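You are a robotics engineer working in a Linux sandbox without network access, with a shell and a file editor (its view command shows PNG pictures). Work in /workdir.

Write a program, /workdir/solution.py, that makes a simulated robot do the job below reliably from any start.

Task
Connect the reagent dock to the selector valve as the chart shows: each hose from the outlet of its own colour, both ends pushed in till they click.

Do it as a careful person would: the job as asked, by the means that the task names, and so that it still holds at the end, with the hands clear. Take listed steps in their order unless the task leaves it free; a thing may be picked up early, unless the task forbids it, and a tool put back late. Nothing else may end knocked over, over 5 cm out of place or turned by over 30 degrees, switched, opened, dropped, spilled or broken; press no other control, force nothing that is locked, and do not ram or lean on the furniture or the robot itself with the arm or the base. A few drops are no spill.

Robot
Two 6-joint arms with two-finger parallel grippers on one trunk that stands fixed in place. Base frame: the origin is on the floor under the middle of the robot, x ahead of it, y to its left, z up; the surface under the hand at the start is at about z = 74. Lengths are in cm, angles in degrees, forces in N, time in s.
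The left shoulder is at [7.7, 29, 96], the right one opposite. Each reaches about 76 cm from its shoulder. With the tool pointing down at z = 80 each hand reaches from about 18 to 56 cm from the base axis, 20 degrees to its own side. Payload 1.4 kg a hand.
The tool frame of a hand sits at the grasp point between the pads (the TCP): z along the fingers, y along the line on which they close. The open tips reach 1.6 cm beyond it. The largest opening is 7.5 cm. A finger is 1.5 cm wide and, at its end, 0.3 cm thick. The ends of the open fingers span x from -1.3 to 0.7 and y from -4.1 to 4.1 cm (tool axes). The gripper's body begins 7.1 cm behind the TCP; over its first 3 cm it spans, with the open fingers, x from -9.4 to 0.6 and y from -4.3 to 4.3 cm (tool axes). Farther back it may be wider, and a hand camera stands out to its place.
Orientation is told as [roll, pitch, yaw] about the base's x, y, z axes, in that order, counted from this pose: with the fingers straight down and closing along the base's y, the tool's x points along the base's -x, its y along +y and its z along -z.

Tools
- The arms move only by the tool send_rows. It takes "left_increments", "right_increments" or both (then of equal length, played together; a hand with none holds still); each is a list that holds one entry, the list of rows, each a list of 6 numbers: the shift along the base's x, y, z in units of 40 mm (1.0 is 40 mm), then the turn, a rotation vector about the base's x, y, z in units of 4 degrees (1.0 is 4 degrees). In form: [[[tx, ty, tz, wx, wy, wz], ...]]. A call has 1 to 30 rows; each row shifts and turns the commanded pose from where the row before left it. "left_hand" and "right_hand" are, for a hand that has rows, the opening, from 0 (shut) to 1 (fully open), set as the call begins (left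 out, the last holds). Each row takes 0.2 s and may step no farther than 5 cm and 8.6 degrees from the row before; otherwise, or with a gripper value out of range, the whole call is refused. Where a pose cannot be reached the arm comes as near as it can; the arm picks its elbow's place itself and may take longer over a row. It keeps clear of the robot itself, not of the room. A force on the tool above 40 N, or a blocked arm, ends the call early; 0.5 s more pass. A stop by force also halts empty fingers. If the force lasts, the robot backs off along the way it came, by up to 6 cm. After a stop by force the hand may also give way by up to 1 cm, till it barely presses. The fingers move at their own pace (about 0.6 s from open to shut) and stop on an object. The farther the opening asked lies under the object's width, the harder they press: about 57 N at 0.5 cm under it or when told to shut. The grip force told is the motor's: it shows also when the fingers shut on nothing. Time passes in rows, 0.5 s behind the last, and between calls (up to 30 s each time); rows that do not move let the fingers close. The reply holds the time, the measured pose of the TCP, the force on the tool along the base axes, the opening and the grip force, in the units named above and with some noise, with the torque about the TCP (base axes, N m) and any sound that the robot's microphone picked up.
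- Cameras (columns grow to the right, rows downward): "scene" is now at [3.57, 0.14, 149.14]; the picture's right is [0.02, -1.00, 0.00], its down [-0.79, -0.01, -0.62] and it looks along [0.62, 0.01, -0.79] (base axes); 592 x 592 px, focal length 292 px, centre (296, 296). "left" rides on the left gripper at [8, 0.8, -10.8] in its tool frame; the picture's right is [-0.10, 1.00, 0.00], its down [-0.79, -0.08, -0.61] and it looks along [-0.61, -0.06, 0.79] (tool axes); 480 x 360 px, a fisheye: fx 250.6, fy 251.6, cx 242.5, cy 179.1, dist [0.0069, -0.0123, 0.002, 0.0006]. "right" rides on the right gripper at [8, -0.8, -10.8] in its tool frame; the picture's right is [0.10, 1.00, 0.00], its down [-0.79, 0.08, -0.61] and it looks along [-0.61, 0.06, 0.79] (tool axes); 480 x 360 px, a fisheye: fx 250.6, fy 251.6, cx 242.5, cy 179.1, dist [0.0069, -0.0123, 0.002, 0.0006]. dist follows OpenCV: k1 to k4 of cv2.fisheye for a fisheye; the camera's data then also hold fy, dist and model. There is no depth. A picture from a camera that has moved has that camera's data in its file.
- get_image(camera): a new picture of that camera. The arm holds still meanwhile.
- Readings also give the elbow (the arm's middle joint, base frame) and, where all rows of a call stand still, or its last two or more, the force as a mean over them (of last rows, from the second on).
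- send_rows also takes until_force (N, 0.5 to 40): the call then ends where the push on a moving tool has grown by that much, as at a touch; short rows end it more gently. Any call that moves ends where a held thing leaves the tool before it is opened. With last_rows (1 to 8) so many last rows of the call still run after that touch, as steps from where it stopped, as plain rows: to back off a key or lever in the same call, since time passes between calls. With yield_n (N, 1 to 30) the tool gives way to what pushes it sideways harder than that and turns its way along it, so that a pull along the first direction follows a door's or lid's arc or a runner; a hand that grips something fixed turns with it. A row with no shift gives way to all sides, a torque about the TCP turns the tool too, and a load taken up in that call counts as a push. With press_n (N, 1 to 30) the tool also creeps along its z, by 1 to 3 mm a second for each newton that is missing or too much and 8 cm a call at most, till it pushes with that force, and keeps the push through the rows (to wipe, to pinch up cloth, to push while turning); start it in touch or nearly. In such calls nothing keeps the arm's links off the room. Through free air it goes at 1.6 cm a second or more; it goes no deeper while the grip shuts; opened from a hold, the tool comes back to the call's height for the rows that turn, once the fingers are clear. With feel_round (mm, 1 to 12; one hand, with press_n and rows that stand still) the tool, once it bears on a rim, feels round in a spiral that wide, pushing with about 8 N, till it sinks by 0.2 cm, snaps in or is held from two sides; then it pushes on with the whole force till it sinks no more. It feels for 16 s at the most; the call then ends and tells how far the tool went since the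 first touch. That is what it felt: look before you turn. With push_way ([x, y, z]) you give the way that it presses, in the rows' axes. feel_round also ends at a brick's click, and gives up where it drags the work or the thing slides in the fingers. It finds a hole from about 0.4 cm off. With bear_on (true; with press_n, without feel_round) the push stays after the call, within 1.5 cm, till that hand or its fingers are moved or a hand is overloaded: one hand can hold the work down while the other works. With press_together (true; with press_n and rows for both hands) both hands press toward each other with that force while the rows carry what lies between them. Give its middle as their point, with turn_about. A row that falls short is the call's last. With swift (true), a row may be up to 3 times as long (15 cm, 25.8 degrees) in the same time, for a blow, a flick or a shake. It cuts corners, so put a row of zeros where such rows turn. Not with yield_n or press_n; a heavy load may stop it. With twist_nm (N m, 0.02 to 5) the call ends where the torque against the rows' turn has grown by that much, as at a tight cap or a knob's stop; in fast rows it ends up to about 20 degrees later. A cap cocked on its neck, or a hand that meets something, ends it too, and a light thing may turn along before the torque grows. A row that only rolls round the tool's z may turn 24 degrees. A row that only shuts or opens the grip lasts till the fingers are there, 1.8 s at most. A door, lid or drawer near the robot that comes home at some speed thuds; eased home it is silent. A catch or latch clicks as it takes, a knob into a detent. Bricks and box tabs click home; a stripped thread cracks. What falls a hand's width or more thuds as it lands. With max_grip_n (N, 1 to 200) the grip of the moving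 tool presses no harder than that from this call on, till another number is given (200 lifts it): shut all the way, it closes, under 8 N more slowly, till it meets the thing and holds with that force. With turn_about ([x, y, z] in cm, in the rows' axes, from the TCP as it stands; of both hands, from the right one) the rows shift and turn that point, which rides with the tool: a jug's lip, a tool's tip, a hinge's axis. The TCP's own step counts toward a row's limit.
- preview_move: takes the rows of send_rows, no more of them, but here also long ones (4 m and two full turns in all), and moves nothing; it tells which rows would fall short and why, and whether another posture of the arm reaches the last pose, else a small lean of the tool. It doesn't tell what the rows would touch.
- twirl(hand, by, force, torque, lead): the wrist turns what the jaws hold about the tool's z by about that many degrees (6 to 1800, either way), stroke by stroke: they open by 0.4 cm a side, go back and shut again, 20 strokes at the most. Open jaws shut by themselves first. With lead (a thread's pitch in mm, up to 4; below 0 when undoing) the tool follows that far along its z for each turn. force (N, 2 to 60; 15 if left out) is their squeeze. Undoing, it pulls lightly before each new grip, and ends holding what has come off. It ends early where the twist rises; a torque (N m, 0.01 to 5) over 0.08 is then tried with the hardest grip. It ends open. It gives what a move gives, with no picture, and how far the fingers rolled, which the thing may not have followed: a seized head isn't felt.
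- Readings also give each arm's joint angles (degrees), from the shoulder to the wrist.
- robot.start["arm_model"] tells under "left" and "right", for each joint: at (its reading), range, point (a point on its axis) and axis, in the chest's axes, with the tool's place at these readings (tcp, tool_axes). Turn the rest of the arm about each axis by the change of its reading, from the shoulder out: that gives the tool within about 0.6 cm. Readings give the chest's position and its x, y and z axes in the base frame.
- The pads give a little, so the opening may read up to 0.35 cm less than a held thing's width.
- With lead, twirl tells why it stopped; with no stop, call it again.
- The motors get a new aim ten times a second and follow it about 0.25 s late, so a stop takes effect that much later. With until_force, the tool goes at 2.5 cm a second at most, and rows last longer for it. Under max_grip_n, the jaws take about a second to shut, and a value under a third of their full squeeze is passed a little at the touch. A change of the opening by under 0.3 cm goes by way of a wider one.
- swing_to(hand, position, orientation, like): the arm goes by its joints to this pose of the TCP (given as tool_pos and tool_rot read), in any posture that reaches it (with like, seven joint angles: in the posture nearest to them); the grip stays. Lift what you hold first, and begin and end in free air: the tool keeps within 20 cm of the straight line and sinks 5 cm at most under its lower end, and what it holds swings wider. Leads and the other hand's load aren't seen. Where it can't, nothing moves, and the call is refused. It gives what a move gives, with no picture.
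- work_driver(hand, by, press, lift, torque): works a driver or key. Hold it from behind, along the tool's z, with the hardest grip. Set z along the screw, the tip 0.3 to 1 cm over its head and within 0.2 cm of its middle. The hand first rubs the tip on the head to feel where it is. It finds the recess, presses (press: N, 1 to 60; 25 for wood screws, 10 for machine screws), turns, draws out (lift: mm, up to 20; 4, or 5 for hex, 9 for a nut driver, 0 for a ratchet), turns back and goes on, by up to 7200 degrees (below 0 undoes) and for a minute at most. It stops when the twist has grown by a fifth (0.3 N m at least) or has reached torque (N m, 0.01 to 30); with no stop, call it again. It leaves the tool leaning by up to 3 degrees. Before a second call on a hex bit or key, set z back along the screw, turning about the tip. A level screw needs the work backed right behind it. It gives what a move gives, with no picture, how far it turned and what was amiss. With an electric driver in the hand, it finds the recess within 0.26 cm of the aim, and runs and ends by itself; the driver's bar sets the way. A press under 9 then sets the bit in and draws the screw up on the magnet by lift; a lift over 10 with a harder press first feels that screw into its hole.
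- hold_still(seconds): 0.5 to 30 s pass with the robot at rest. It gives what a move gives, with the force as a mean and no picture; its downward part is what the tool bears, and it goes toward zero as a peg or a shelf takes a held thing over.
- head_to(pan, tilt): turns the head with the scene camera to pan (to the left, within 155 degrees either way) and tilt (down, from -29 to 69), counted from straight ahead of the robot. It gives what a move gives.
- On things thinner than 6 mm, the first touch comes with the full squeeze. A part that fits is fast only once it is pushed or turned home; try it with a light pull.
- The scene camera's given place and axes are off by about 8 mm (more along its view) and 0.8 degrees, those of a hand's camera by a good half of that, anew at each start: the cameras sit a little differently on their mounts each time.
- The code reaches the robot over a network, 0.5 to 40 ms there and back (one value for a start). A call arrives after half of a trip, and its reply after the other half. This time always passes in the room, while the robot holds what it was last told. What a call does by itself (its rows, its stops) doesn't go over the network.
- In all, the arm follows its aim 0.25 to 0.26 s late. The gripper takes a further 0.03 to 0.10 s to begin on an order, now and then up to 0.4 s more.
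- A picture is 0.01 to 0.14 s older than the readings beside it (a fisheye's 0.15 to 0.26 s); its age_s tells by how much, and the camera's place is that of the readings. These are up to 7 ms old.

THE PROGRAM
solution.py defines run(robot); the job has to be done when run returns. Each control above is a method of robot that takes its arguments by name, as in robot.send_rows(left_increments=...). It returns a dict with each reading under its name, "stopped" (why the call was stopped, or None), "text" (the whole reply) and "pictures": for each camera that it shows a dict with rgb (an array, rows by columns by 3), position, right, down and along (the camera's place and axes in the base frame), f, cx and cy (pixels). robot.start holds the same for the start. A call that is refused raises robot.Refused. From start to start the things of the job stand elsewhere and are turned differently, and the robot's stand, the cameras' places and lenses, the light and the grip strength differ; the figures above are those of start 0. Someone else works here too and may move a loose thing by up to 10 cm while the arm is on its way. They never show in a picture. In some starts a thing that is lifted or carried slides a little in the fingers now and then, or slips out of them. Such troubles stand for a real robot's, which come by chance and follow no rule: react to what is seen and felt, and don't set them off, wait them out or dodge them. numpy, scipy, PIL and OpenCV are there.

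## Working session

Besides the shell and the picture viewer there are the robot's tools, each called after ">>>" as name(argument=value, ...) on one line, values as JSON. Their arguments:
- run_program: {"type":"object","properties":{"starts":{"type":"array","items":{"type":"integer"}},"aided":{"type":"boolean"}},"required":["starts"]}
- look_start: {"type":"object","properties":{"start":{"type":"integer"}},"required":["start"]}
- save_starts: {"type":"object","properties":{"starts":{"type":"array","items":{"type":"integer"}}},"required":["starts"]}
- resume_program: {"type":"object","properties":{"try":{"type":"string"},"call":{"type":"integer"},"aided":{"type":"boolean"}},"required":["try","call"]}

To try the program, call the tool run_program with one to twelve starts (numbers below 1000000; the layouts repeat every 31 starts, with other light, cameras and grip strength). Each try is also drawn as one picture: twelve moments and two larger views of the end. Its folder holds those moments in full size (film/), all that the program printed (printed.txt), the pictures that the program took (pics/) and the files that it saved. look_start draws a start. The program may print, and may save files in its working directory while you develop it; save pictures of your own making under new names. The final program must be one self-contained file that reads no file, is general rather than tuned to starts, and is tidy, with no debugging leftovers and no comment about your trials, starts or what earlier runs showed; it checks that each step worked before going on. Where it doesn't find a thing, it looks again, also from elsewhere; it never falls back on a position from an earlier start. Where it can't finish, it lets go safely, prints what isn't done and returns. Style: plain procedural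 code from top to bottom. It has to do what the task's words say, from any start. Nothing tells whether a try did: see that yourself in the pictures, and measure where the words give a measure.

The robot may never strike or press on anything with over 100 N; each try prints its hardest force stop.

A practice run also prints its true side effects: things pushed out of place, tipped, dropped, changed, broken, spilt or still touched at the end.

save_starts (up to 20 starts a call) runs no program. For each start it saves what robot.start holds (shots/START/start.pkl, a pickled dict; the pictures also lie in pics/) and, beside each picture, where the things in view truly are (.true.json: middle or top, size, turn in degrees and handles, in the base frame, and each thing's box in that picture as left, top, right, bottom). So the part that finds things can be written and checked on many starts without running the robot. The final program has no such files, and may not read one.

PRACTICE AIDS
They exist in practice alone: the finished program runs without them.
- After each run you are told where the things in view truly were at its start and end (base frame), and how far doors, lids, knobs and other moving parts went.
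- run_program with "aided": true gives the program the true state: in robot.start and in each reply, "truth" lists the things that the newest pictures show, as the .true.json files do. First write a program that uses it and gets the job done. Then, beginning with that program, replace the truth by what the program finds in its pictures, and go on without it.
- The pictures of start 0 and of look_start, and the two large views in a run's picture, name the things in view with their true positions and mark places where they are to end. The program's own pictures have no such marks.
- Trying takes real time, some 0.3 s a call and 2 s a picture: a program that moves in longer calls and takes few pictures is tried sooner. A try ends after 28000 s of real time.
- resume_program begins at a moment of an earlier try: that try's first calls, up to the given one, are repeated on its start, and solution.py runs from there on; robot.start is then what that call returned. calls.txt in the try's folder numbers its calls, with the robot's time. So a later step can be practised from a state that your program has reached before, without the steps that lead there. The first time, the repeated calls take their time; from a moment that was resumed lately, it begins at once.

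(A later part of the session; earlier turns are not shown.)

```bash
cd /workdir; cat dev/mk.sh; wc -l dev/parts/*; cat dev/parts/10_arm.py
```

```text
#!/bin/bash
# dev build; extra python lines as arguments
cd /workdir; cat dev/parts/[0-9]*.py dev/parts/dbg.py > solution.py; for l in "$@"; do echo "$l" >> solution.py; done; python3 -m py_compile solution.py && echo built
  265 dev/parts/10_arm.py
  368 dev/parts/20_see.py
  167 dev/parts/30_plan.py
  341 dev/parts/40_act.py
   30 dev/parts/dbg.py
 1171 total
import cv2
import numpy as np
from scipy.ndimage import map_coordinates
from scipy.optimize import least_squares, linear_sum_assignment
from scipy.spatial.transform import Rotation

# Lengths are in cm, angles in degrees, forces in N.
UP = np.array([0.0, 0.0, 1.0])
HANDS = ("left", "right")
SIDE = {"left": 1.0, "right": -1.0}
JOINTS = [0, 1, 3, 4, 5, 6]                                   # the joints that move
STIFFNESS = np.array([80.0, 80.0, 80.0, 10.0, 10.0, 10.0])    # N m per radian
DEAD_BAND = np.array([0.3, 1.4, 1.0, 1.25, 0.85, 0.85])        # how far friction makes a joint trail

TABLE = 74.0
TOP = 80.2                                                    # the top of the dock and of the valve
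COLOURS = {"blue": (220, 22, 0.45), "green": (136, 35, 0.32), "red": (1, 11, 0.55),    # hue, its tolerance,
           "purple": (262, 22, 0.28), "orange": (24, 11, 0.5)}                         # vividness
DEVICES = {"dock": dict(pitch=5.3, radius=1.58, front=2.8, depth=13.5, width=28.0),
           "valve": dict(pitch=4.3, radius=1.32, front=2.8, depth=28.0, width=23.0)}
RADIUS, BODY, NOSE = 0.7, 3.0, 1.2                            # a coupling's coloured body and its metal nose
SEEN_RADIUS, SEEN_BODY = 0.68, 2.9                            # how large its colour shows in a picture
FINGERTIP = np.array([0.7, 0.0, 1.6])                         # the fingers' corner that the camera sees (tool axes)
HOSE_REACH = 45.0                                             # how far from its port a free end can lie
PARK_PITCH = -15.0
STEPS = 40                                                    # the most couplings taken up in all
GRIP_TILT = 27.0                                              # the fingers point this far toward a held nose
CLEAR = 91.0                                                  # the height at which a hand passes over everything
PARK = {"left": np.array([26.0, 38.0, 108.0]), "right": np.array([26.0, -32.0, 108.0])}

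state = {}


class Trouble(Exception):
    """A step did not work and has to be tried anew."""


# ---------------------------------------------------------------- geometry

def unit(v):
    v = np.asarray(v, float)
    return v / (np.linalg.norm(v, axis=-1, keepdims=True) + 1e-12)


def turn(vector):
    return cv2.Rodrigues(np.radians(np.asarray(vector, float)))[0]


def turn_vector(matrix):
    return Rotation.from_matrix(matrix).as_rotvec(degrees=True)


def tool_axes(roll, pitch, yaw):
    return turn([0, 0, yaw]) @ turn([0, pitch, 0]) @ turn([roll, 0, 0]) @ np.diag([-1.0, 1.0, -1.0])


def level(heading):
    return np.array([np.cos(np.radians(heading)), np.sin(np.radians(heading)), 0.0])


def heading_of(v):
    return float(np.degrees(np.arctan2(v[1], v[0])))


def wrap(angle):
    return (angle + 180.0) % 360.0 - 180.0


# ---------------------------------------------------------------- the arms

def build_arm(start, hand):
    model = start["arm_model"][hand]
    chest = np.array(start["chest position"], float)
    u, _, vt = np.linalg.svd(np.array(model["tool_axes"], float).T)
    arm = {key: np.array(model[key], float)[JOINTS] for key in ("at", "range", "point", "axis")}
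    arm.update(point=arm["point"] + chest, axis=unit(arm["axis"]), tcp=np.array(model["tcp"]) + chest,
               axes=u @ vt, aim=arm["at"].copy(), band=np.array([DEAD_BAND, DEAD_BAND]), camera_shift=np.zeros(3),
               port_miss=np.array([-0.3, 0.0]), plugged=0)
    return arm


def forward(hand, q):
    """The tool's place, its axes and the Jacobian (cm and radians, per radian) at these joint angles."""
    arm = state[hand]
    axes, shift, points, pivots = np.eye(3), np.zeros(3), [], []
    for point, axis, angle in zip(arm["point"], arm["axis"], q - arm["at"]):
        points.append(axes @ point + shift)
        pivots.append(axes @ axis)
        step = turn(axis * angle)
        shift, axes = axes @ (point - step @ point) + shift, axes @ step
    place = axes @ arm["tcp"] + shift
    pivots = np.array(pivots)
    return place, axes @ arm["axes"], np.vstack([np.cross(pivots, place - np.array(points)).T, pivots.T])


def inverse(hand, place, axes, seed=None, margin=0.0):
    """Joint angles for a tool pose, and by how much they miss it."""
    arm = state[hand]
    low, high = arm["range"][:, 0] + margin, arm["range"][:, 1] - margin
    q = np.clip(arm["at"] if seed is None else seed, low, high)
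    weight = np.array([1, 1, 1, 20, 20, 20.0])
    for _ in range(40):
        now, now_axes, jacobian = forward(hand, q)
        error = np.r_[place - now, np.radians(turn_vector(axes @ now_axes.T))] * weight
        if np.linalg.norm(error) < 1e-3:
            break
        jacobian = jacobian * weight[:, None]
        step = np.degrees(np.linalg.solve(jacobian.T @ jacobian + 0.5 * np.eye(6), jacobian.T @ error))
        moved = np.clip(q + step * min(1.0, 25.0 / np.abs(step).max()), low, high)
        if np.abs(moved - q).max() < 1e-3:
            break
        q = moved
    return q, float(np.linalg.norm(error))


def tool_pose(hand):
    return np.array(state["reading"][hand + "_tool_pos"], float), tool_axes(*state["reading"][hand + "_tool_rot"])


def joints(hand):
    return np.array(state["reading"][hand + "_joint angles"], float)[JOINTS]


def posture(hand):
    """The joint angles at which the arm's model has the tool where it is read."""
    return inverse(hand, *tool_pose(hand), joints(hand))[0]


def gap(hand):
    return state["reading"][hand + "_finger_gap"]


def take_reply(reply):
    state["reading"] = reply
    heard = [line for line in reply["text"].lower().splitlines() if line.startswith("heard")]
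    state["clicked"] |= any("snap" in line or "click" in line for line in heard)
    return reply


def rows_through(hand, aims):
    """Rows that lead the commanded pose through these joint angles."""
    rows = []
    place, axes, _ = forward(hand, state[hand]["aim"])
    for q in aims:
        next_place, next_axes, _ = forward(hand, q)
        shift, spin = next_place - place, turn_vector(next_axes @ axes.T)
        count = int(np.ceil(max(np.linalg.norm(shift) / 4.9, np.linalg.norm(spin) / 8.5, 1e-6)))
        rows += [[float(v) for v in np.r_[shift, spin] / 4.0 / count]] * count
        place, axes = next_place, next_axes
    return rows


def play(paths, rest=0, **options):
    """Leads one hand or both through lists of joint aims, then rests for so many rows."""
    rows = {hand: rows_through(hand, aims) for hand, aims in paths.items()}
    count = max(len(r) for r in rows.values()) + rest
    for first in range(0, count, 30):
        chunk = {hand + "_increments": [(r + [[0.0] * 6] * (count - len(r)))[first:first + 30]]
                 for hand, r in rows.items()}
        reply = take_reply(state["robot"].send_rows(**chunk, **options))
        if reply["stopped"]:
            for hand in paths:
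                state[hand]["aim"] = posture(hand)
            raise Trouble("the arm was stopped: " + reply["stopped"])
    for hand, aims in paths.items():
        if len(aims):
            state[hand]["aim"] = np.array(aims[-1])


def line_to(hand, place, axes, seed, step=4.0):
    """Joint angles along a straight line from the pose at the seed angles."""
    start, start_axes, _ = forward(hand, seed)
    spin = turn_vector(axes @ start_axes.T)
    count = int(np.ceil(max(np.linalg.norm(place - start) / step, np.linalg.norm(spin) / 8.0, 1e-6)))
    path = []
    for part in np.arange(1, count + 1) / count:
        seed, _ = inverse(hand, start + part * (place - start), turn(spin * part) @ start_axes, seed, 1.0)
        path.append(seed)
    return path


def with_lead(hand, start, path):
    """Adds to each joint angle the lead that friction will take off it."""
    arm = state[hand]
    aims = []
    for before, q in zip([start] + path[:-1], path):
        way = np.clip((q - before) / 0.12, -1.0, 1.0)
        aim = q + way * np.where(way > 0, arm["band"][0], arm["band"][1])
        aims.append(np.clip(aim, arm["range"][:, 0] + 0.3, arm["range"][:, 1] - 0.3))
    return aims


def go(hand, place, axes, step=4.0, rest=2, free=True, **options):
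    """Moves the tool along a straight line; in free air the end's miss teaches the joints' friction."""
    arm = state[hand]
    start = posture(hand)
    path = line_to(hand, place, axes, start, step)
    play({hand: with_lead(hand, start, path)}, rest, **options)
    if free and rest >= 2:
        now = posture(hand)
        last = path[-1] - ([start] + path)[-2]
        for j in np.nonzero(np.abs(last) > 0.12)[0]:
            way = 0 if last[j] > 0 else 1
            short = (path[-1][j] - now[j]) * np.sign(last[j])
            arm["band"][way, j] = np.clip(arm["band"][way, j] + 0.7 * short, 0.2 * DEAD_BAND[j], 2.0 * DEAD_BAND[j])


def settle(hand, place, axes, within=0.15):
    """Moves the tool to a pose, corrects once if it missed, and rests long enough for a sharp picture."""
    go(hand, place, axes, rest=3)
    if np.linalg.norm(tool_pose(hand)[0] - place) > within:
        go(hand, place, axes, rest=3)


def sweep_to(hand, place, axes, **options):
    """Moves through free air by the joints, which keeps them within their ranges while the tool turns far."""
    start = posture(hand)
    end, _ = inverse(hand, place, axes, None, 1.0)
    from_place, from_axes, _ = forward(hand, start)
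    count = int(np.ceil(max(np.linalg.norm(place - from_place) / 3.5, np.abs(end - start).max() / 6.0, 1e-6)))
    path = []
    for part in np.arange(1, count + 1) / count:
        q = start + part * (end - start)
        at, at_axes, _ = forward(hand, q)
        sag = from_place[2] + part * (place[2] - from_place[2]) - at[2]
        path.append(inverse(hand, at + sag * UP, at_axes, q, 1.0)[0] if sag > 0.5 else q)
    play({hand: with_lead(hand, start, path)}, **options)


def push_lead(hand, q, force, at):
    """How far the soft joints must be led on for the tool to push with this force at this point (tool axes)."""
    _, axes, jacobian = forward(hand, q)
    return np.degrees(jacobian.T @ np.r_[force, np.cross(axes @ at, force)] / 100.0 / STIFFNESS)


def touch_down(hand, place, axes, out):
    """Lowers the tool to a place that should lie just under the table's top, and on till it meets something."""
    height = (tool_pose(hand)[0] - place) @ out
    borne = None
    for above in [*np.arange(0.7, height - 0.4, 1.0)[::-1], 0.0, -0.4, -0.8, -1.2]:
        go(hand, place + above * out, axes, step=0.6, rest=1, free=False)
        force = state["reading"][hand + "_force"][2]
        held_up = (tool_pose(hand)[0] - place) @ out - above
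        dbg('    down', above, held_up, state['reading'][hand + '_force'])  # DBG
        if held_up + (force - (force if borne is None else borne)) / 25.0 > (0.35 if above <= 0 else 1.0):
            return
        borne = force if borne is None else borne


def park(hand):
    """Takes the hand out of the scene camera's view; this also renews the knowledge of its commanded pose."""
    place, axes = PARK[hand], tool_axes(0, PARK_PITCH, 0)
    now, now_axes = tool_pose(hand)
    if now[2] < CLEAR:
        go(hand, now + (CLEAR - now[2]) * UP, now_axes, rest=0)
    sweep_to(hand, place - UP, axes, rest=1)
    aim, _ = inverse(hand, place, axes)
    try:
        take_reply(state["robot"].swing_to(hand=hand, position=place.tolist(), orientation=[0.0, PARK_PITCH, 0.0],
                                           like=np.insert(aim, 2, 0.0).round(1).tolist()))
        state[hand]["aim"] = aim
        dbg('  parked', tool_pose(hand)[0] - place, posture(hand) - aim, state[hand]['band'].ravel())  # DBG
    except state["robot"].Refused:
        dbg('  swing refused')  # DBG
        play({hand: [aim]}, 2)
```

```bash
cd /workdir; cat dev/parts/20_see.py
```

```text
# ---------------------------------------------------------------- pictures

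def camera_axes(picture):
    return np.array([picture["right"], picture["down"], picture["along"]], float)


def to_pixels(picture, points):
    seen = (np.asarray(points, float) - picture["position"]) @ camera_axes(picture).T
    x, y, z = seen[..., 0], seen[..., 1], seen[..., 2]
    if picture.get("model") == "fisheye":
        off = np.maximum(np.hypot(x, y), 1e-9)
        angle = np.arctan2(off, z)
        scale = angle * np.polyval([*picture["dist"][::-1], 1.0], angle ** 2) / off
    else:
        scale = 1.0 / np.maximum(z, 1e-3)
    return np.stack([picture["cx"] + picture["f"] * scale * x,
                     picture["cy"] + picture.get("fy", picture["f"]) * scale * y], -1)


def to_rays(picture, pixels):
    flat = (np.asarray(pixels, float) - [picture["cx"], picture["cy"]]) / [picture["f"], picture.get("fy", picture["f"])]
    off = np.maximum(np.linalg.norm(flat, axis=-1, keepdims=True), 1e-9)
    angle = np.arctan(off)
    if picture.get("model") == "fisheye":
        for _ in range(6):
            angle = off / np.polyval([*picture["dist"][::-1], 1.0], angle ** 2)
    return np.concatenate([np.sin(angle) * flat / off, np.cos(angle)], -1) @ camera_axes(picture)


def sample(image, pixels):
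    return map_coordinates(image, [pixels[..., 1], pixels[..., 0]], order=1, cval=np.nan)


def photo(camera):
    """A new picture with its brightness and the share of each hose colour in every pixel."""
    picture = develop(state["robot"].get_image(camera=camera)["pictures"][camera])
    if camera in HANDS:
        picture["position"] += tool_pose(camera)[1] @ state[camera]["camera_shift"]
    return picture


def develop(raw):
    picture = dict(raw, position=np.array(raw["position"], float))
    rgb = raw["rgb"].astype(np.float32) + 4.0
    grey = rgb.mean(2)
    lit = (grey > np.percentile(grey, 35)) & (grey < 245) & (np.ptp(rgb, axis=2) < 0.3 * grey)
    rgb /= np.median(rgb[lit] / grey[lit, None], 0)
    red, green, blue = cv2.split(rgb)
    grey = rgb.mean(2)
    usual = np.median(grey[lit])
    across, along = (green - blue) / np.sqrt(3.0), (2.0 * red - green - blue) / 3.0
    hue = np.degrees(np.arctan2(cv2.GaussianBlur(across, (0, 0), 0.8), cv2.GaussianBlur(along, (0, 0), 0.8)))
    vivid = np.hypot(across, along) / (grey + 0.08 * usual)
    picture.update(grey=grey / usual, red=red / usual, share={})
    for colour, (its_hue, tolerance, its_vividness) in COLOURS.items():
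        match = np.exp(-(wrap(hue - its_hue) / tolerance) ** 4)
        picture["share"][colour] = (np.minimum(vivid / its_vividness, 1.0) * match).astype(np.float32)
    picture["coloured"] = np.max(list(picture["share"].values()), 0)
    return picture


def top_view(picture, image, low, high, height, cell):
    """An image laid out on a level plane, and the places of its cells."""
    x, y = np.meshgrid(np.arange(low[0], high[0], cell), np.arange(low[1], high[1], cell), indexing="ij")
    places = np.stack([x, y, np.full_like(x, height)], -1)
    return np.nan_to_num(sample(image, to_pixels(picture, places))).astype(np.float32), places


def stencil(reach, cell):
    return np.mgrid[-round(reach / cell):round(reach / cell) + 1, -round(reach / cell):round(reach / cell) + 1] * cell


def mean_over(view, mask):
    return cv2.filter2D(view, -1, mask.astype(np.float32) / mask.sum(), borderType=cv2.BORDER_CONSTANT)


def circle(count):
    return np.array([level(angle) for angle in np.arange(count) * 360.0 / count])


def fit_outline(image, outline, start, spread, reaches, contrast, tolerance):
    """Fits a pose to the edges at which the image falls off across an outline.

    outline(pose) gives the outline's pixels and their outward normals.
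    Returns the pose and which of the outline's points found an edge where it puts them.
    """
    pose = np.array(start, float)
    for reach in reaches:
        pixels, normals = outline(pose)
        steps = np.arange(-reach - 1.0, reach + 1.01, 0.25)
        values = sample(image, pixels[:, None] + normals[:, None] * steps[:, None])
        fall = np.nan_to_num(values[:, :-8] - values[:, 8:]) * np.isfinite(values).all(1)[:, None]
        peak, height = fall.argmax(1), fall.max(1)
        seen = (height > contrast) & (peak > 0) & (peak < fall.shape[1] - 1)
        weight = np.maximum(fall - 0.6 * height[:, None], 0) * (np.abs(np.arange(fall.shape[1]) - peak[:, None]) < 8)
        edges = pixels + normals * (weight @ steps[4:-4] / (weight.sum(1) + 1e-9))[:, None]

        def misses(trial):
            return np.r_[((outline(trial)[0] - edges) * normals).sum(1) * seen / (0.2 * reach), (trial - start) / spread]
        pose = least_squares(misses, pose, loss="cauchy", x_scale=spread, max_nfev=25).x
    return pose, seen & (np.abs(((outline(pose)[0] - edges) * normals).sum(1)) < tolerance)


# ---------------------------------------------------------------- the dock, the valve and the chart

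def ring_image(picture, name):
    """An image in which the rings round this device's ports are bright."""
    if name == "dock":
        return picture["coloured"]
    return np.minimum(picture["red"] * (1.0 - picture["coloured"]), 1.3) / 1.3


def ports_of(device):
    """The five ports, from left to right."""
    return device["middle"] + np.arange(-2, 3)[:, None] * device["pitch"] * level(device["facing"] - 90.0)


def find_device(picture, name):
    """Finds a row of five rings in the scene picture."""
    device, cell = dict(DEVICES[name], name=name), 0.2
    view, places = top_view(picture, ring_image(picture, name), (35, -55), (75, 60), TOP, cell)
    off = np.hypot(*stencil(3.0, cell)) / device["radius"]
    outside = (off > 1.25) & (off < 1.55)
    rings = mean_over(view, (off > 0.4) & (off < 0.8)) - mean_over(view, outside)
    if name == "valve":
        blue, _ = top_view(picture, picture["share"]["blue"], (35, -55), (75, 60), TOP, cell)
        hole = mean_over(view, (off > 0.4) & (off < 0.8)) - mean_over(view, off < 0.2)
        rings = (rings + 0.5 * np.minimum(hole, 0.1)) * (mean_over(blue, outside) > 0.05)
    best = (0.0, None, None)
    for facing in np.arange(-24.0, 24.5, 1.0):
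        steps = (ports_of(dict(device, middle=np.zeros(3), facing=facing))[:, :2] / cell).round().astype(int)
        each = np.array([np.roll(rings, -step, (0, 1)) for step in steps])
        score = 0.5 * (each.mean(0) + each.min(0))
        if score.max() > best[0]:
            best = (score.max(), places.reshape(-1, 3)[score.argmax()], facing)
    if best[0] < 0.12:
        return None
    return dict(device, middle=best[1], facing=best[2], score=best[0])


def outlet_colours(picture, dock):
    """Which of the dock's ports has which colour."""
    rings = to_pixels(picture, ports_of(dock)[:, None] + 0.6 * dock["radius"] * circle(12))
    match = np.array([sample(picture["share"][colour], rings).mean(1) for colour in COLOURS])
    colours, ports = linear_sum_assignment(-match)
    if match[colours, ports].min() < 0.3:
        return None
    return dict(zip(COLOURS, ports.tolist()))


def digit_shapes():
    """The digits 1 to 5, drawn in strokes."""
    strokes = [[(5, 6), (11, 2), (11, 26)],
               [(4, 8), (5, 3), (10, 2), (15, 4), (15, 10), (4, 23), (4, 26), (16, 26)],
               [(4, 6), (6, 2), (13, 2), (15, 6), (14, 11), (9, 13), (14, 15), (16, 20), (14, 26), (6, 26), (4, 21)],
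               [(13, 26), (13, 2), (11, 2), (3, 20), (17, 20)],
               [(15, 2), (5, 2), (4, 14), (10, 10), (15, 13), (16, 20), (13, 26), (6, 26), (4, 21)]]
    return [cv2.polylines(np.zeros((36, 28), np.float32), [np.array(s) + 4], False, 1.0, 4) for s in strokes]


def read_chart(picture, dock):
    """Follows each colour's arrow on the chart and reads the digit that it points at."""
    rows, columns = np.indices(picture["grey"].shape)
    behind = dock["middle"] + (dock["depth"] - dock["front"]) * level(dock["facing"])
    beyond = rows < to_pixels(picture, behind)[1] - 5
    on_paper = cv2.dilate(picture["grey"], np.ones((15, 15))) > 1.15
    discs = []
    for colour in COLOURS:
        share = picture["share"][colour] * beyond * on_paper * (np.abs(columns - to_pixels(picture, behind)[0]) < 110)
        blurred = cv2.GaussianBlur(share, (0, 0), 3.0)
        row, column = np.unravel_index(blurred.argmax(), blurred.shape)
        if blurred.max() < 0.4:
            return None
        discs.append([column, row])
    discs = np.array(discs, float)
    ends = discs[np.argsort(discs[:, 0])[[0, -1]]]
    across = (ends[1] - ends[0]) / 4.0
    pitch = np.linalg.norm(across)
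    ink = 1.0 - picture["grey"] / cv2.dilate(picture["grey"], np.ones((9, 9)))
    match = []
    for colour, disc in zip(COLOURS, discs):
        offset = np.stack([columns, rows], -1) - disc
        near = np.linalg.norm(offset, axis=-1) / pitch
        share = picture["share"][colour]
        disc = disc + np.average(offset[near < 0.45], 0, share[near < 0.45])
        arrow = (near > 0.5) & (near < 1.2) & (offset[..., 1] > 1.5 * np.abs(offset[..., 0]))
        down = unit(np.average(np.stack([columns, rows], -1)[arrow], 0, share[arrow] ** 2 + 1e-9) - disc)
        scores = []
        for height in np.arange(0.44, 0.75, 0.04):
            v, u = np.mgrid[0.85 / height * 28:2.0 / height * 28, -22:23] / 28.0
            patch = sample(ink, disc + 0.62 * u[..., None] * across + height * pitch * v[..., None] * down)
            patch = np.nan_to_num(patch).astype(np.float32)
            scores.append([cv2.matchTemplate(patch, cv2.GaussianBlur(shape, (0, 0), 1.8), cv2.TM_CCOEFF_NORMED).max()
                           for shape in digit_shapes()])
        match.append(np.max(scores, 0))
    match = np.array(match)
    colours, digits = linear_sum_assignment(-match)
    if match[colours, digits].min() < 0.6:
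        return None
    return dict(zip(COLOURS, digits.tolist()))


def ring_rows(picture, image, device, expected, scope):
    """The likeliest places in the picture for a row of five rings, as the pixels of their middles."""
    soft = np.pad(cv2.GaussianBlur(image, (0, 0), 0.8), 200)
    eye = picture["position"]
    wide, high = round(70 * scope), round(50 * scope)
    shifts = np.mgrid[-wide:wide + 1:2, -high:high + 1].reshape(2, -1).T
    rows = []
    for roll in 1.5 * np.arange(-round(4 * scope), round(4 * scope) + 1):
        for nearer in 0.8 * np.arange(-round(3 * scope), round(3 * scope) + 1):
            ports = eye + (expected - eye - nearer * unit(expected[2] - eye)) @ turn(roll * level(device["facing"])).T
            means = []
            for scale in (0.8, 1.3):
                rims = np.clip(to_pixels(picture, ports[:, None] + scale * device["radius"] * circle(12)), -99, 499)
                at = rims.round().astype(int) + 200 + shifts[:, None, None]
                means.append(soft[at[..., 1], at[..., 0]])
            score = np.minimum(means[0] - means[1], 0.4).mean((1, 2))
            rows += [(score[i], to_pixels(picture, ports) + shifts[i]) for i in np.argsort(-score)[:300:3]]
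    distinct = []
    for score, row in sorted(rows, key=lambda entry: -entry[0]):
        if len(distinct) < 5 and score > 0.08 and all(np.abs(row - other).mean() > 3.5 for other in distinct):
            distinct.append(row)
    return distinct


def locate_ports(picture, device, expected, tilt, scope):
    """Where a hand's camera sees the five ports and how it sees the device tilted; None if it is unsure."""
    image, eye = ring_image(picture, device["name"]), picture["position"]
    centres, outward = np.repeat(expected, 36, 0), np.tile(circle(36), (5, 1)) @ tilt.T
    rim, onward = centres + device["radius"] * outward, np.cross(tilt @ UP, outward)
    spread = np.array([1.5, 1.5, 1.5, 4.0, 4.0, 4.0, 0.5]) * max(scope, 0.4)

    def placed(pose, points):
        return eye + (points - eye) @ turn(pose[3:6]).T + pose[:3]

    def outline(pose):
        pixels = to_pixels(picture, placed(pose, rim))
        normals = unit(to_pixels(picture, placed(pose, rim + 0.01 * onward)) - pixels)[:, ::-1] * [-1.0, 1.0]
        return pixels + pose[6] * normals, normals

    best, best_score = None, 0.42
    state.pop('fit', 0)  # DBG
    for row in ring_rows(picture, image, device, expected, scope):
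        rough = least_squares(lambda pose: np.r_[(to_pixels(picture, placed(pose, expected)) - row).ravel() / 1.5,
                                                 pose / spread], np.zeros(7)).x
        pose, agree = fit_outline(image, outline, rough, spread, (5.0, 3.0, 2.0, 2.0), 0.08, 0.5)
        each = agree.reshape(5, -1).mean(1)
        score = each.mean() - 0.03 * np.sum((pose / spread) ** 2)
        if score > best_score and (each > 0.3).sum() >= (5 if scope > 0.5 else 3):
            best, best_score = (placed(pose, expected), turn(pose[3:6]) @ tilt), score
            state['fit'] = (score, each, pose, outline(pose)[0], agree)  # DBG
        if best_score > 0.8:
            break
    return best


# ---------------------------------------------------------------- the couplings

def box_corners(device, margin=0.0):
    ahead, across = level(device["facing"]), level(device["facing"] - 90.0)
    return np.array([device["middle"] * [1, 1, 0] + a * ahead + b * across + z * UP
                     for a in (-device["front"] - margin, device["depth"] - device["front"] + margin)
                     for b in (-device["width"] / 2 - margin, device["width"] / 2 + margin)
                     for z in (TABLE, TOP + margin)])


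def without_devices(picture, image, devices):
    image = image.copy()
    for device in devices:
        hull = cv2.convexHull(to_pixels(picture, box_corners(device, 0.15)).round().astype(np.int32))
        cv2.fillConvexPoly(image, hull, 0.0)
    return image


def trail_heading(view, offsets, heading):
    """A coupling's heading, refined by the line that it forms with the first of its hose."""
    for width in (1.5, 1.1):
        along, across = offsets @ level(heading), offsets @ level(heading + 90.0)
        near = (along > -4.0) & (along < 1.3) & (np.abs(across) < width)
        heading += np.degrees(np.arctan(np.polyfit(along[near], across[near], 1, w=view[near] + 1e-6)[0]))
    return wrap(heading)


def find_couplings(picture, share, low, high, height=TABLE + RADIUS, cell=0.2):
    """The two likeliest lying couplings in an image of their colour's share: middle and heading of each."""
    view, places = top_view(picture, share, low, high, height, cell)
    grey, _ = top_view(picture, picture["grey"] * (1.0 - picture["coloured"]), low, high, height, cell)
    x, y = stencil(2.6, cell)
    headings = np.arange(0.0, 180.0, 7.5)
    scores = []
    for heading in headings:
        cos, sin, _ = level(heading)
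        along, across = np.abs(x * cos + y * sin), np.abs(y * cos - x * sin)
        scores.append(mean_over(view, (along < 1.4) & (across < 0.6))
                      - 0.6 * mean_over(view, (along < 1.4) & (across > 0.9) & (across < 1.4))
                      - 0.4 * mean_over(view, (along > 1.7) & (along < 2.2) & (across < 0.7)))
    score, turned = np.max(scores, 0), np.argmax(scores, 0)
    found = []
    while len(found) < 2 and score.max() > 0.42:
        cell_at = np.unravel_index(score.argmax(), score.shape)
        middle, heading = places[cell_at], headings[turned[cell_at]]
        along, across = (places - middle) @ level(heading), np.abs((places - middle) @ level(heading + 90.0))
        hose = (np.abs(along) > 2.2) & (np.abs(along) < 5.0) & (across < 0.35 * np.abs(along) - 0.3)
        collar = (np.abs(np.abs(along) - 1.85) < 0.25) & (across < 0.4)
        backward = ((view * np.sign(along))[hose].sum() * cell ** 2 + (grey * np.sign(along))[collar].mean()
                    + 0.3 * unit((places - middle)[view > 0.2].mean(0)) @ level(heading))
        heading = trail_heading(view, places - middle, heading + 180.0 * (backward > 0))
        found.append(dict(middle=middle, heading=heading, score=score.max(), sure=backward))
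        score[(np.abs(along) < 3.0) & (across < 1.2)] = 0.0
    return found


def fit_coupling(picture, colour, middle, heading):
    """Refines a lying coupling's place from the outline of its coloured body. None if that does not fit."""
    eye = picture["position"]

    def outline(pose):
        centre, axis = middle + pose[:3], level(heading + pose[3])
        side = unit(np.cross(axis, eye - centre))
        top = np.cross(side, axis)
        steps = np.linspace(-1.0, 1.1, 9)[:, None]
        points = [centre + steps * axis + sign * SEEN_RADIUS * side for sign in (-1.0, 1.0)]
        outward = [-side] * len(steps) + [side] * len(steps)
        for sign, radius, spans in ((1.0, SEEN_RADIUS, (0.44, 0.48, 0.52)), (-1.0, 0.55, (0.1, 0.25, 0.4))):
            end, spans = centre + sign * SEEN_BODY / 2 * axis, np.r_[spans, np.negative(spans)][:, None]
            points.append(end + spans * side - np.sign(sign * axis @ (eye - end)) * np.sqrt(radius ** 2 - spans ** 2) * top)
            outward += [sign * axis] * len(spans)
        pixels = to_pixels(picture, np.vstack(points))
        return pixels, unit(to_pixels(picture, np.vstack(points) + 0.01 * np.array(outward)) - pixels)

    pose, agree = fit_outline(picture["share"][colour], outline, np.zeros(4), np.array([1.0, 1.0, 1.0, 10.0]),
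                              (6.0, 4.0, 2.5), 0.12, 1.2)
    state['fit'] = (0, agree.mean(), pose, outline(pose)[0], agree)  # DBG
    if agree.mean() < 0.5:
        return None
    return dict(middle=middle + pose[:3], heading=wrap(heading + pose[3]))


def fingertip_ray(picture, darkness, point):
    """The ray to the end of the finger that should end near this point."""
    column, row = to_pixels(picture, point).round().astype(int)
    window = cv2.resize(darkness[row - 30:row + 36, column - 30:column + 31], None, fx=4, fy=4)
    finger = (window > 0.5 * np.percentile(window, 98)).astype(np.uint8)
    count, labels, sizes, _ = cv2.connectedComponentsWithStats(cv2.morphologyEx(finger, cv2.MORPH_OPEN, np.ones((7, 7))))
    if count < 2:
        return None
    rows, columns = np.nonzero(labels == 1 + sizes[1:, cv2.CC_STAT_AREA].argmax())
    end = np.array([columns[rows < rows.min() + 10].mean(), rows.min()])
    return to_rays(picture, (end + 0.5) / 4.0 - 0.5 + [column - 30, row - 30]) if rows.min() > 0 else None


def camera_shift(hand, background):
    """How far the hand's camera sits off its told place, from where it sees the open fingers' ends."""
    picture = photo(hand)
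    darkness = np.clip(1.0 - picture["grey"] / background["grey"], 0.0, 1.0)
    place, axes = tool_pose(hand)
    ends = [place + axes @ (FINGERTIP + [0.0, side * (gap(hand) / 2 + 0.27), 0.0]) for side in (-1, 1)]
    rays = [fingertip_ray(picture, darkness, end) for end in ends]
    if any(ray is None for ray in rays):
        return None
    crossing = [np.eye(3) - np.outer(ray, ray) for ray in rays]
    eye = np.linalg.solve(sum(crossing), sum(c @ end for c, end in zip(crossing, ends)))
    shift = axes.T @ (eye - picture["position"])
    miss = max(np.linalg.norm(c @ (end - eye)) for c, end in zip(crossing, ends))
    dbg('  tips miss', miss)  # DBG
    return shift if np.linalg.norm(shift) < 2.5 and miss < 0.13 else None
```

```bash
cd /workdir; cat dev/parts/30_plan.py
```

```text
# ---------------------------------------------------------------- planning

def grip_pose(coupling, grip):
    """The tool's pose for pinching a lying coupling, and the way in which the tool leaves it."""
    heading, tilt = coupling["heading"] + 180.0 * grip["flip"], grip["tilt"]
    leaning = turn(grip["lean"] * level(heading))
    below = 1.6 * np.cos(np.radians(tilt)) + 0.35 * np.sin(np.radians(tilt)) - RADIUS
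    place = coupling["middle"] - (0.17 + 0.016 * tilt) * level(heading) + below * leaning @ UP
    return place, leaning @ tool_axes(0, tilt, heading - 180.0), leaning @ UP


def plug_pose(port, yaw, nose, tilt=np.eye(3), pitch=GRIP_TILT - 90.0):
    """The tool's pose that has the held coupling upright with its nose (tool axes) at this place."""
    axes = turn(np.degrees(np.cross(UP, tilt @ UP))) @ tool_axes(0, pitch, yaw)
    return port - axes @ nose, axes


def gripper_outline():
    """Points on the half-open gripper and its camera, in tool axes."""
    fingers = [(x, side * (1.6 + 2.35 * part), 1.6 - 8.7 * part) for side in (-1, 1)
               for part in np.linspace(0, 1, 8) for x in (0.7, 0.2 - 4.4 * part, -0.35 - 8.7 * part)]
    body = [(x, y, z) for x in (0.6, -4.4, -9.4) for y in (-4.5, 0.0, 4.5) for z in (-7.1, -10.1)]
    camera = [(8.0 + x, y, -10.8 + z) for x in (-2, 4) for y in (-3, 3) for z in (-4, 2)]
    return np.array(fingers + body + camera)


def room(place, axes):
    """How far the gripper in this pose keeps from the dock and the valve."""
    points = place + gripper_outline() @ axes.T
    gaps = []
    for device in state["devices"].values():
        ahead = (points - device["middle"]) @ level(device["facing"]) + device["front"]
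        across = np.abs((points - device["middle"]) @ level(device["facing"] + 90.0)) - device["width"] / 2
        gaps.append(np.max([-ahead, ahead - device["depth"], across, points[:, 2] - TOP - 0.6], 0).min())
    return min(gaps)


def reaches(hand, place, axes):
    return inverse(hand, place, axes, None, 4.0)[1] < 0.05


def can_grip(coupling, grip):
    place, axes, out = grip_pose(coupling, grip)
    return (room(place, axes) > 0.8 + 0.7 * coupling.get("bumps", 0)
            and all(reaches(grip["hand"], place + rise * out, axes) for rise in (0.0, 6.0)))


def plug_yaw(hand, name, colour):
    """The way that this hand can face while it plugs this port, or None if it cannot reach it."""
    device = state["devices"][name]
    known = device.setdefault("yaws", {})
    if (hand, colour) not in known:
        port, nose = ports_of(device)[device["port"][colour]], np.array([3.6, 0.0, 2.7])
        yaws = device["facing"] - SIDE[hand] * np.array([0.0, 8.0, 16.0, 24.0, 32.0])
        known[hand, colour] = next((yaw for yaw in yaws if all(
            reaches(hand, *plug_pose(port + ahead * level(yaw) + rise * UP, yaw, nose))
            for ahead, rise in ((2.0, -2.5), (-6.0, 7.0)))), None)
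    return known[hand, colour]


def plugging_grip(coupling, name):
    """The best grip from which this coupling can go straight into the device, or None."""
    grips = []
    for hand in HANDS:
        yaw = plug_yaw(hand, name, coupling["colour"])
        if yaw is not None:
            askew = abs(yaw - state["devices"][name]["facing"])
            grips += [dict(hand=hand, tilt=GRIP_TILT, flip=False, lean=lean, cost=abs(lean) / 8.0 + askew / 12.0)
                      for lean in (0.0, -8.0, 8.0, -15.0, 15.0, -21.0, 21.0)]
    return next((grip for grip in sorted(grips, key=lambda grip: grip["cost"]) if can_grip(coupling, grip)), None)


def crowding(coupling, picture):
    """How much of the other hoses lies where the fingers would come down."""
    along, across = np.mgrid[-2.4:2.5:0.3, -1.8:1.9:0.3]
    places = (coupling["middle"] + along[..., None] * level(coupling["heading"])
              + across[..., None] * level(coupling["heading"] + 90.0))
    others = sum(sample(picture["share"][colour], to_pixels(picture, places))
                 for colour in COLOURS if colour != coupling["colour"])
    return float(np.nan_to_num(others).clip(0.1).mean() - 0.1)


def free_spots(coupling, picture):
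    """Places on the table to which a coupling can be drawn, the best first."""
    dock, valve = state["devices"]["dock"], state["devices"]["valve"]
    row = min(dock["middle"][0], valve["middle"][0])
    trail = coupling["middle"] - 15.0 * level(coupling["heading"])
    anchors = [ports_of(device)[device["port"][coupling["colour"]]] for name, device in state["devices"].items()
               if name not in state["open"][coupling["colour"]]]
    spots = []
    for x in np.arange(row - 22.0, row - 7.5, 1.0):
        for y in np.arange(valve["middle"][1] - 22.0, dock["middle"][1] + 22.0, 2.0):
            middle = np.array([x, y, TABLE + RADIUS])
            way = np.linalg.norm(middle - coupling["middle"])
            if way > 2.5 and all(np.linalg.norm(middle - port) < HOSE_REACH for port in anchors):
                slack = max(0.0, 15.0 - np.linalg.norm(middle - trail))
                for bend in (0.0, -18.0, 18.0):
                    spot = dict(colour=coupling["colour"], middle=middle, heading=heading_of(middle - trail) + bend)
                    spot["cost"] = (way + 2.0 * slack + 200.0 * crowding(spot, picture) + abs(bend) / 12.0
                                    + abs(wrap(spot["heading"] - coupling["heading"])) / 8.0)
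                    spots.append(spot)
    return sorted(spots, key=lambda spot: spot["cost"])


def plan_shift(coupling, name, picture):
    """A grip for a coupling that lies badly, and a spot for it from which it can be taken for plugging."""
    grips = [dict(hand=hand, tilt=tilt, flip=flip, lean=lean) for lean in (0.0, -10.0, 10.0, -20.0, 20.0)
             for tilt in (0.0, 12.0, GRIP_TILT) for flip in (False, True) for hand in HANDS]
    grips = [grip for grip in grips if can_grip(coupling, grip)][:4]
    for spot in free_spots(coupling, picture)[:400] if grips else []:
        strays = [dict(spot, middle=spot["middle"] + [1.0, side, 0.0], heading=spot["heading"] + 6.0 * side)
                  for side in (-1.5, 1.5)]
        if all(plugging_grip(stray, name) for stray in strays):
            for grip in grips:
                if can_grip(spot, grip):
                    return grip, spot
    return None


def after_drag(coupling, port):
    """Where a hose's free end will lie once the other end is in this port."""
    away = (coupling["middle"] - port) * [1, 1, 0]
    drag = np.linalg.norm(away) - HOSE_REACH + 1.0
    if drag < 2.0:
        return coupling, 0.0
    return dict(coupling, middle=coupling["middle"] - drag * unit(away), heading=heading_of(away)), drag


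def loose_couplings(picture):
    """The couplings that lie on the table, by colour, from left to right."""
    devices = state["devices"].values()
    row = min(device["middle"][0] for device in devices)
    loose = {}
    for colour, ends in state["open"].items():
        if ends:
            share = without_devices(picture, picture["share"][colour], devices)
            found = find_couplings(picture, share, (row - 34.0, -55.0), (row + 20.0, 68.0), cell=0.25)[:len(ends)]
            for end in found:
                end["colour"] = colour
                for note in state["notes"]:
                    if note["colour"] == colour and np.linalg.norm(note["middle"] - end["middle"]) < 1.2:
                        end.update(note)
            loose[colour] = sorted(found, key=lambda end: -end["middle"][1])
    return loose


def next_steps(picture):
    """What could be done next, the best first: a loose coupling and the device that it is to go into."""
    steps = []
    for colour, ends in loose_couplings(picture).items():
        names = state["open"][colour]
        if len(ends) < len(names):
            between = np.mean([device["middle"][1] for device in state["devices"].values()])
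            names = ["dock" if end["middle"][1] > between else "valve" for end in ends]
        for i, (end, name) in enumerate(zip(ends, names)):
            grip = plugging_grip(end, name)
            cost = grip["cost"] if grip else 5.0
            if len(ends) == 2:
                device = state["devices"][name]
                other, drag = after_drag(ends[1 - i], ports_of(device)[device["port"][colour]])
                other_grip = plugging_grip(other, names[1 - i])
                cost += 0.4 * drag + (other_grip["cost"] if other_grip else 5.0)
            rank = -100.0 * (len(state["open"][colour]) == 1) - np.mean([end["middle"][0] for end in ends])
            steps.append(dict(coupling=end, name=name, grip=grip, order=(rank + 150.0 * (state["failures"][colour] // 3), cost)))
    return sorted(steps, key=lambda step: step["order"])
```

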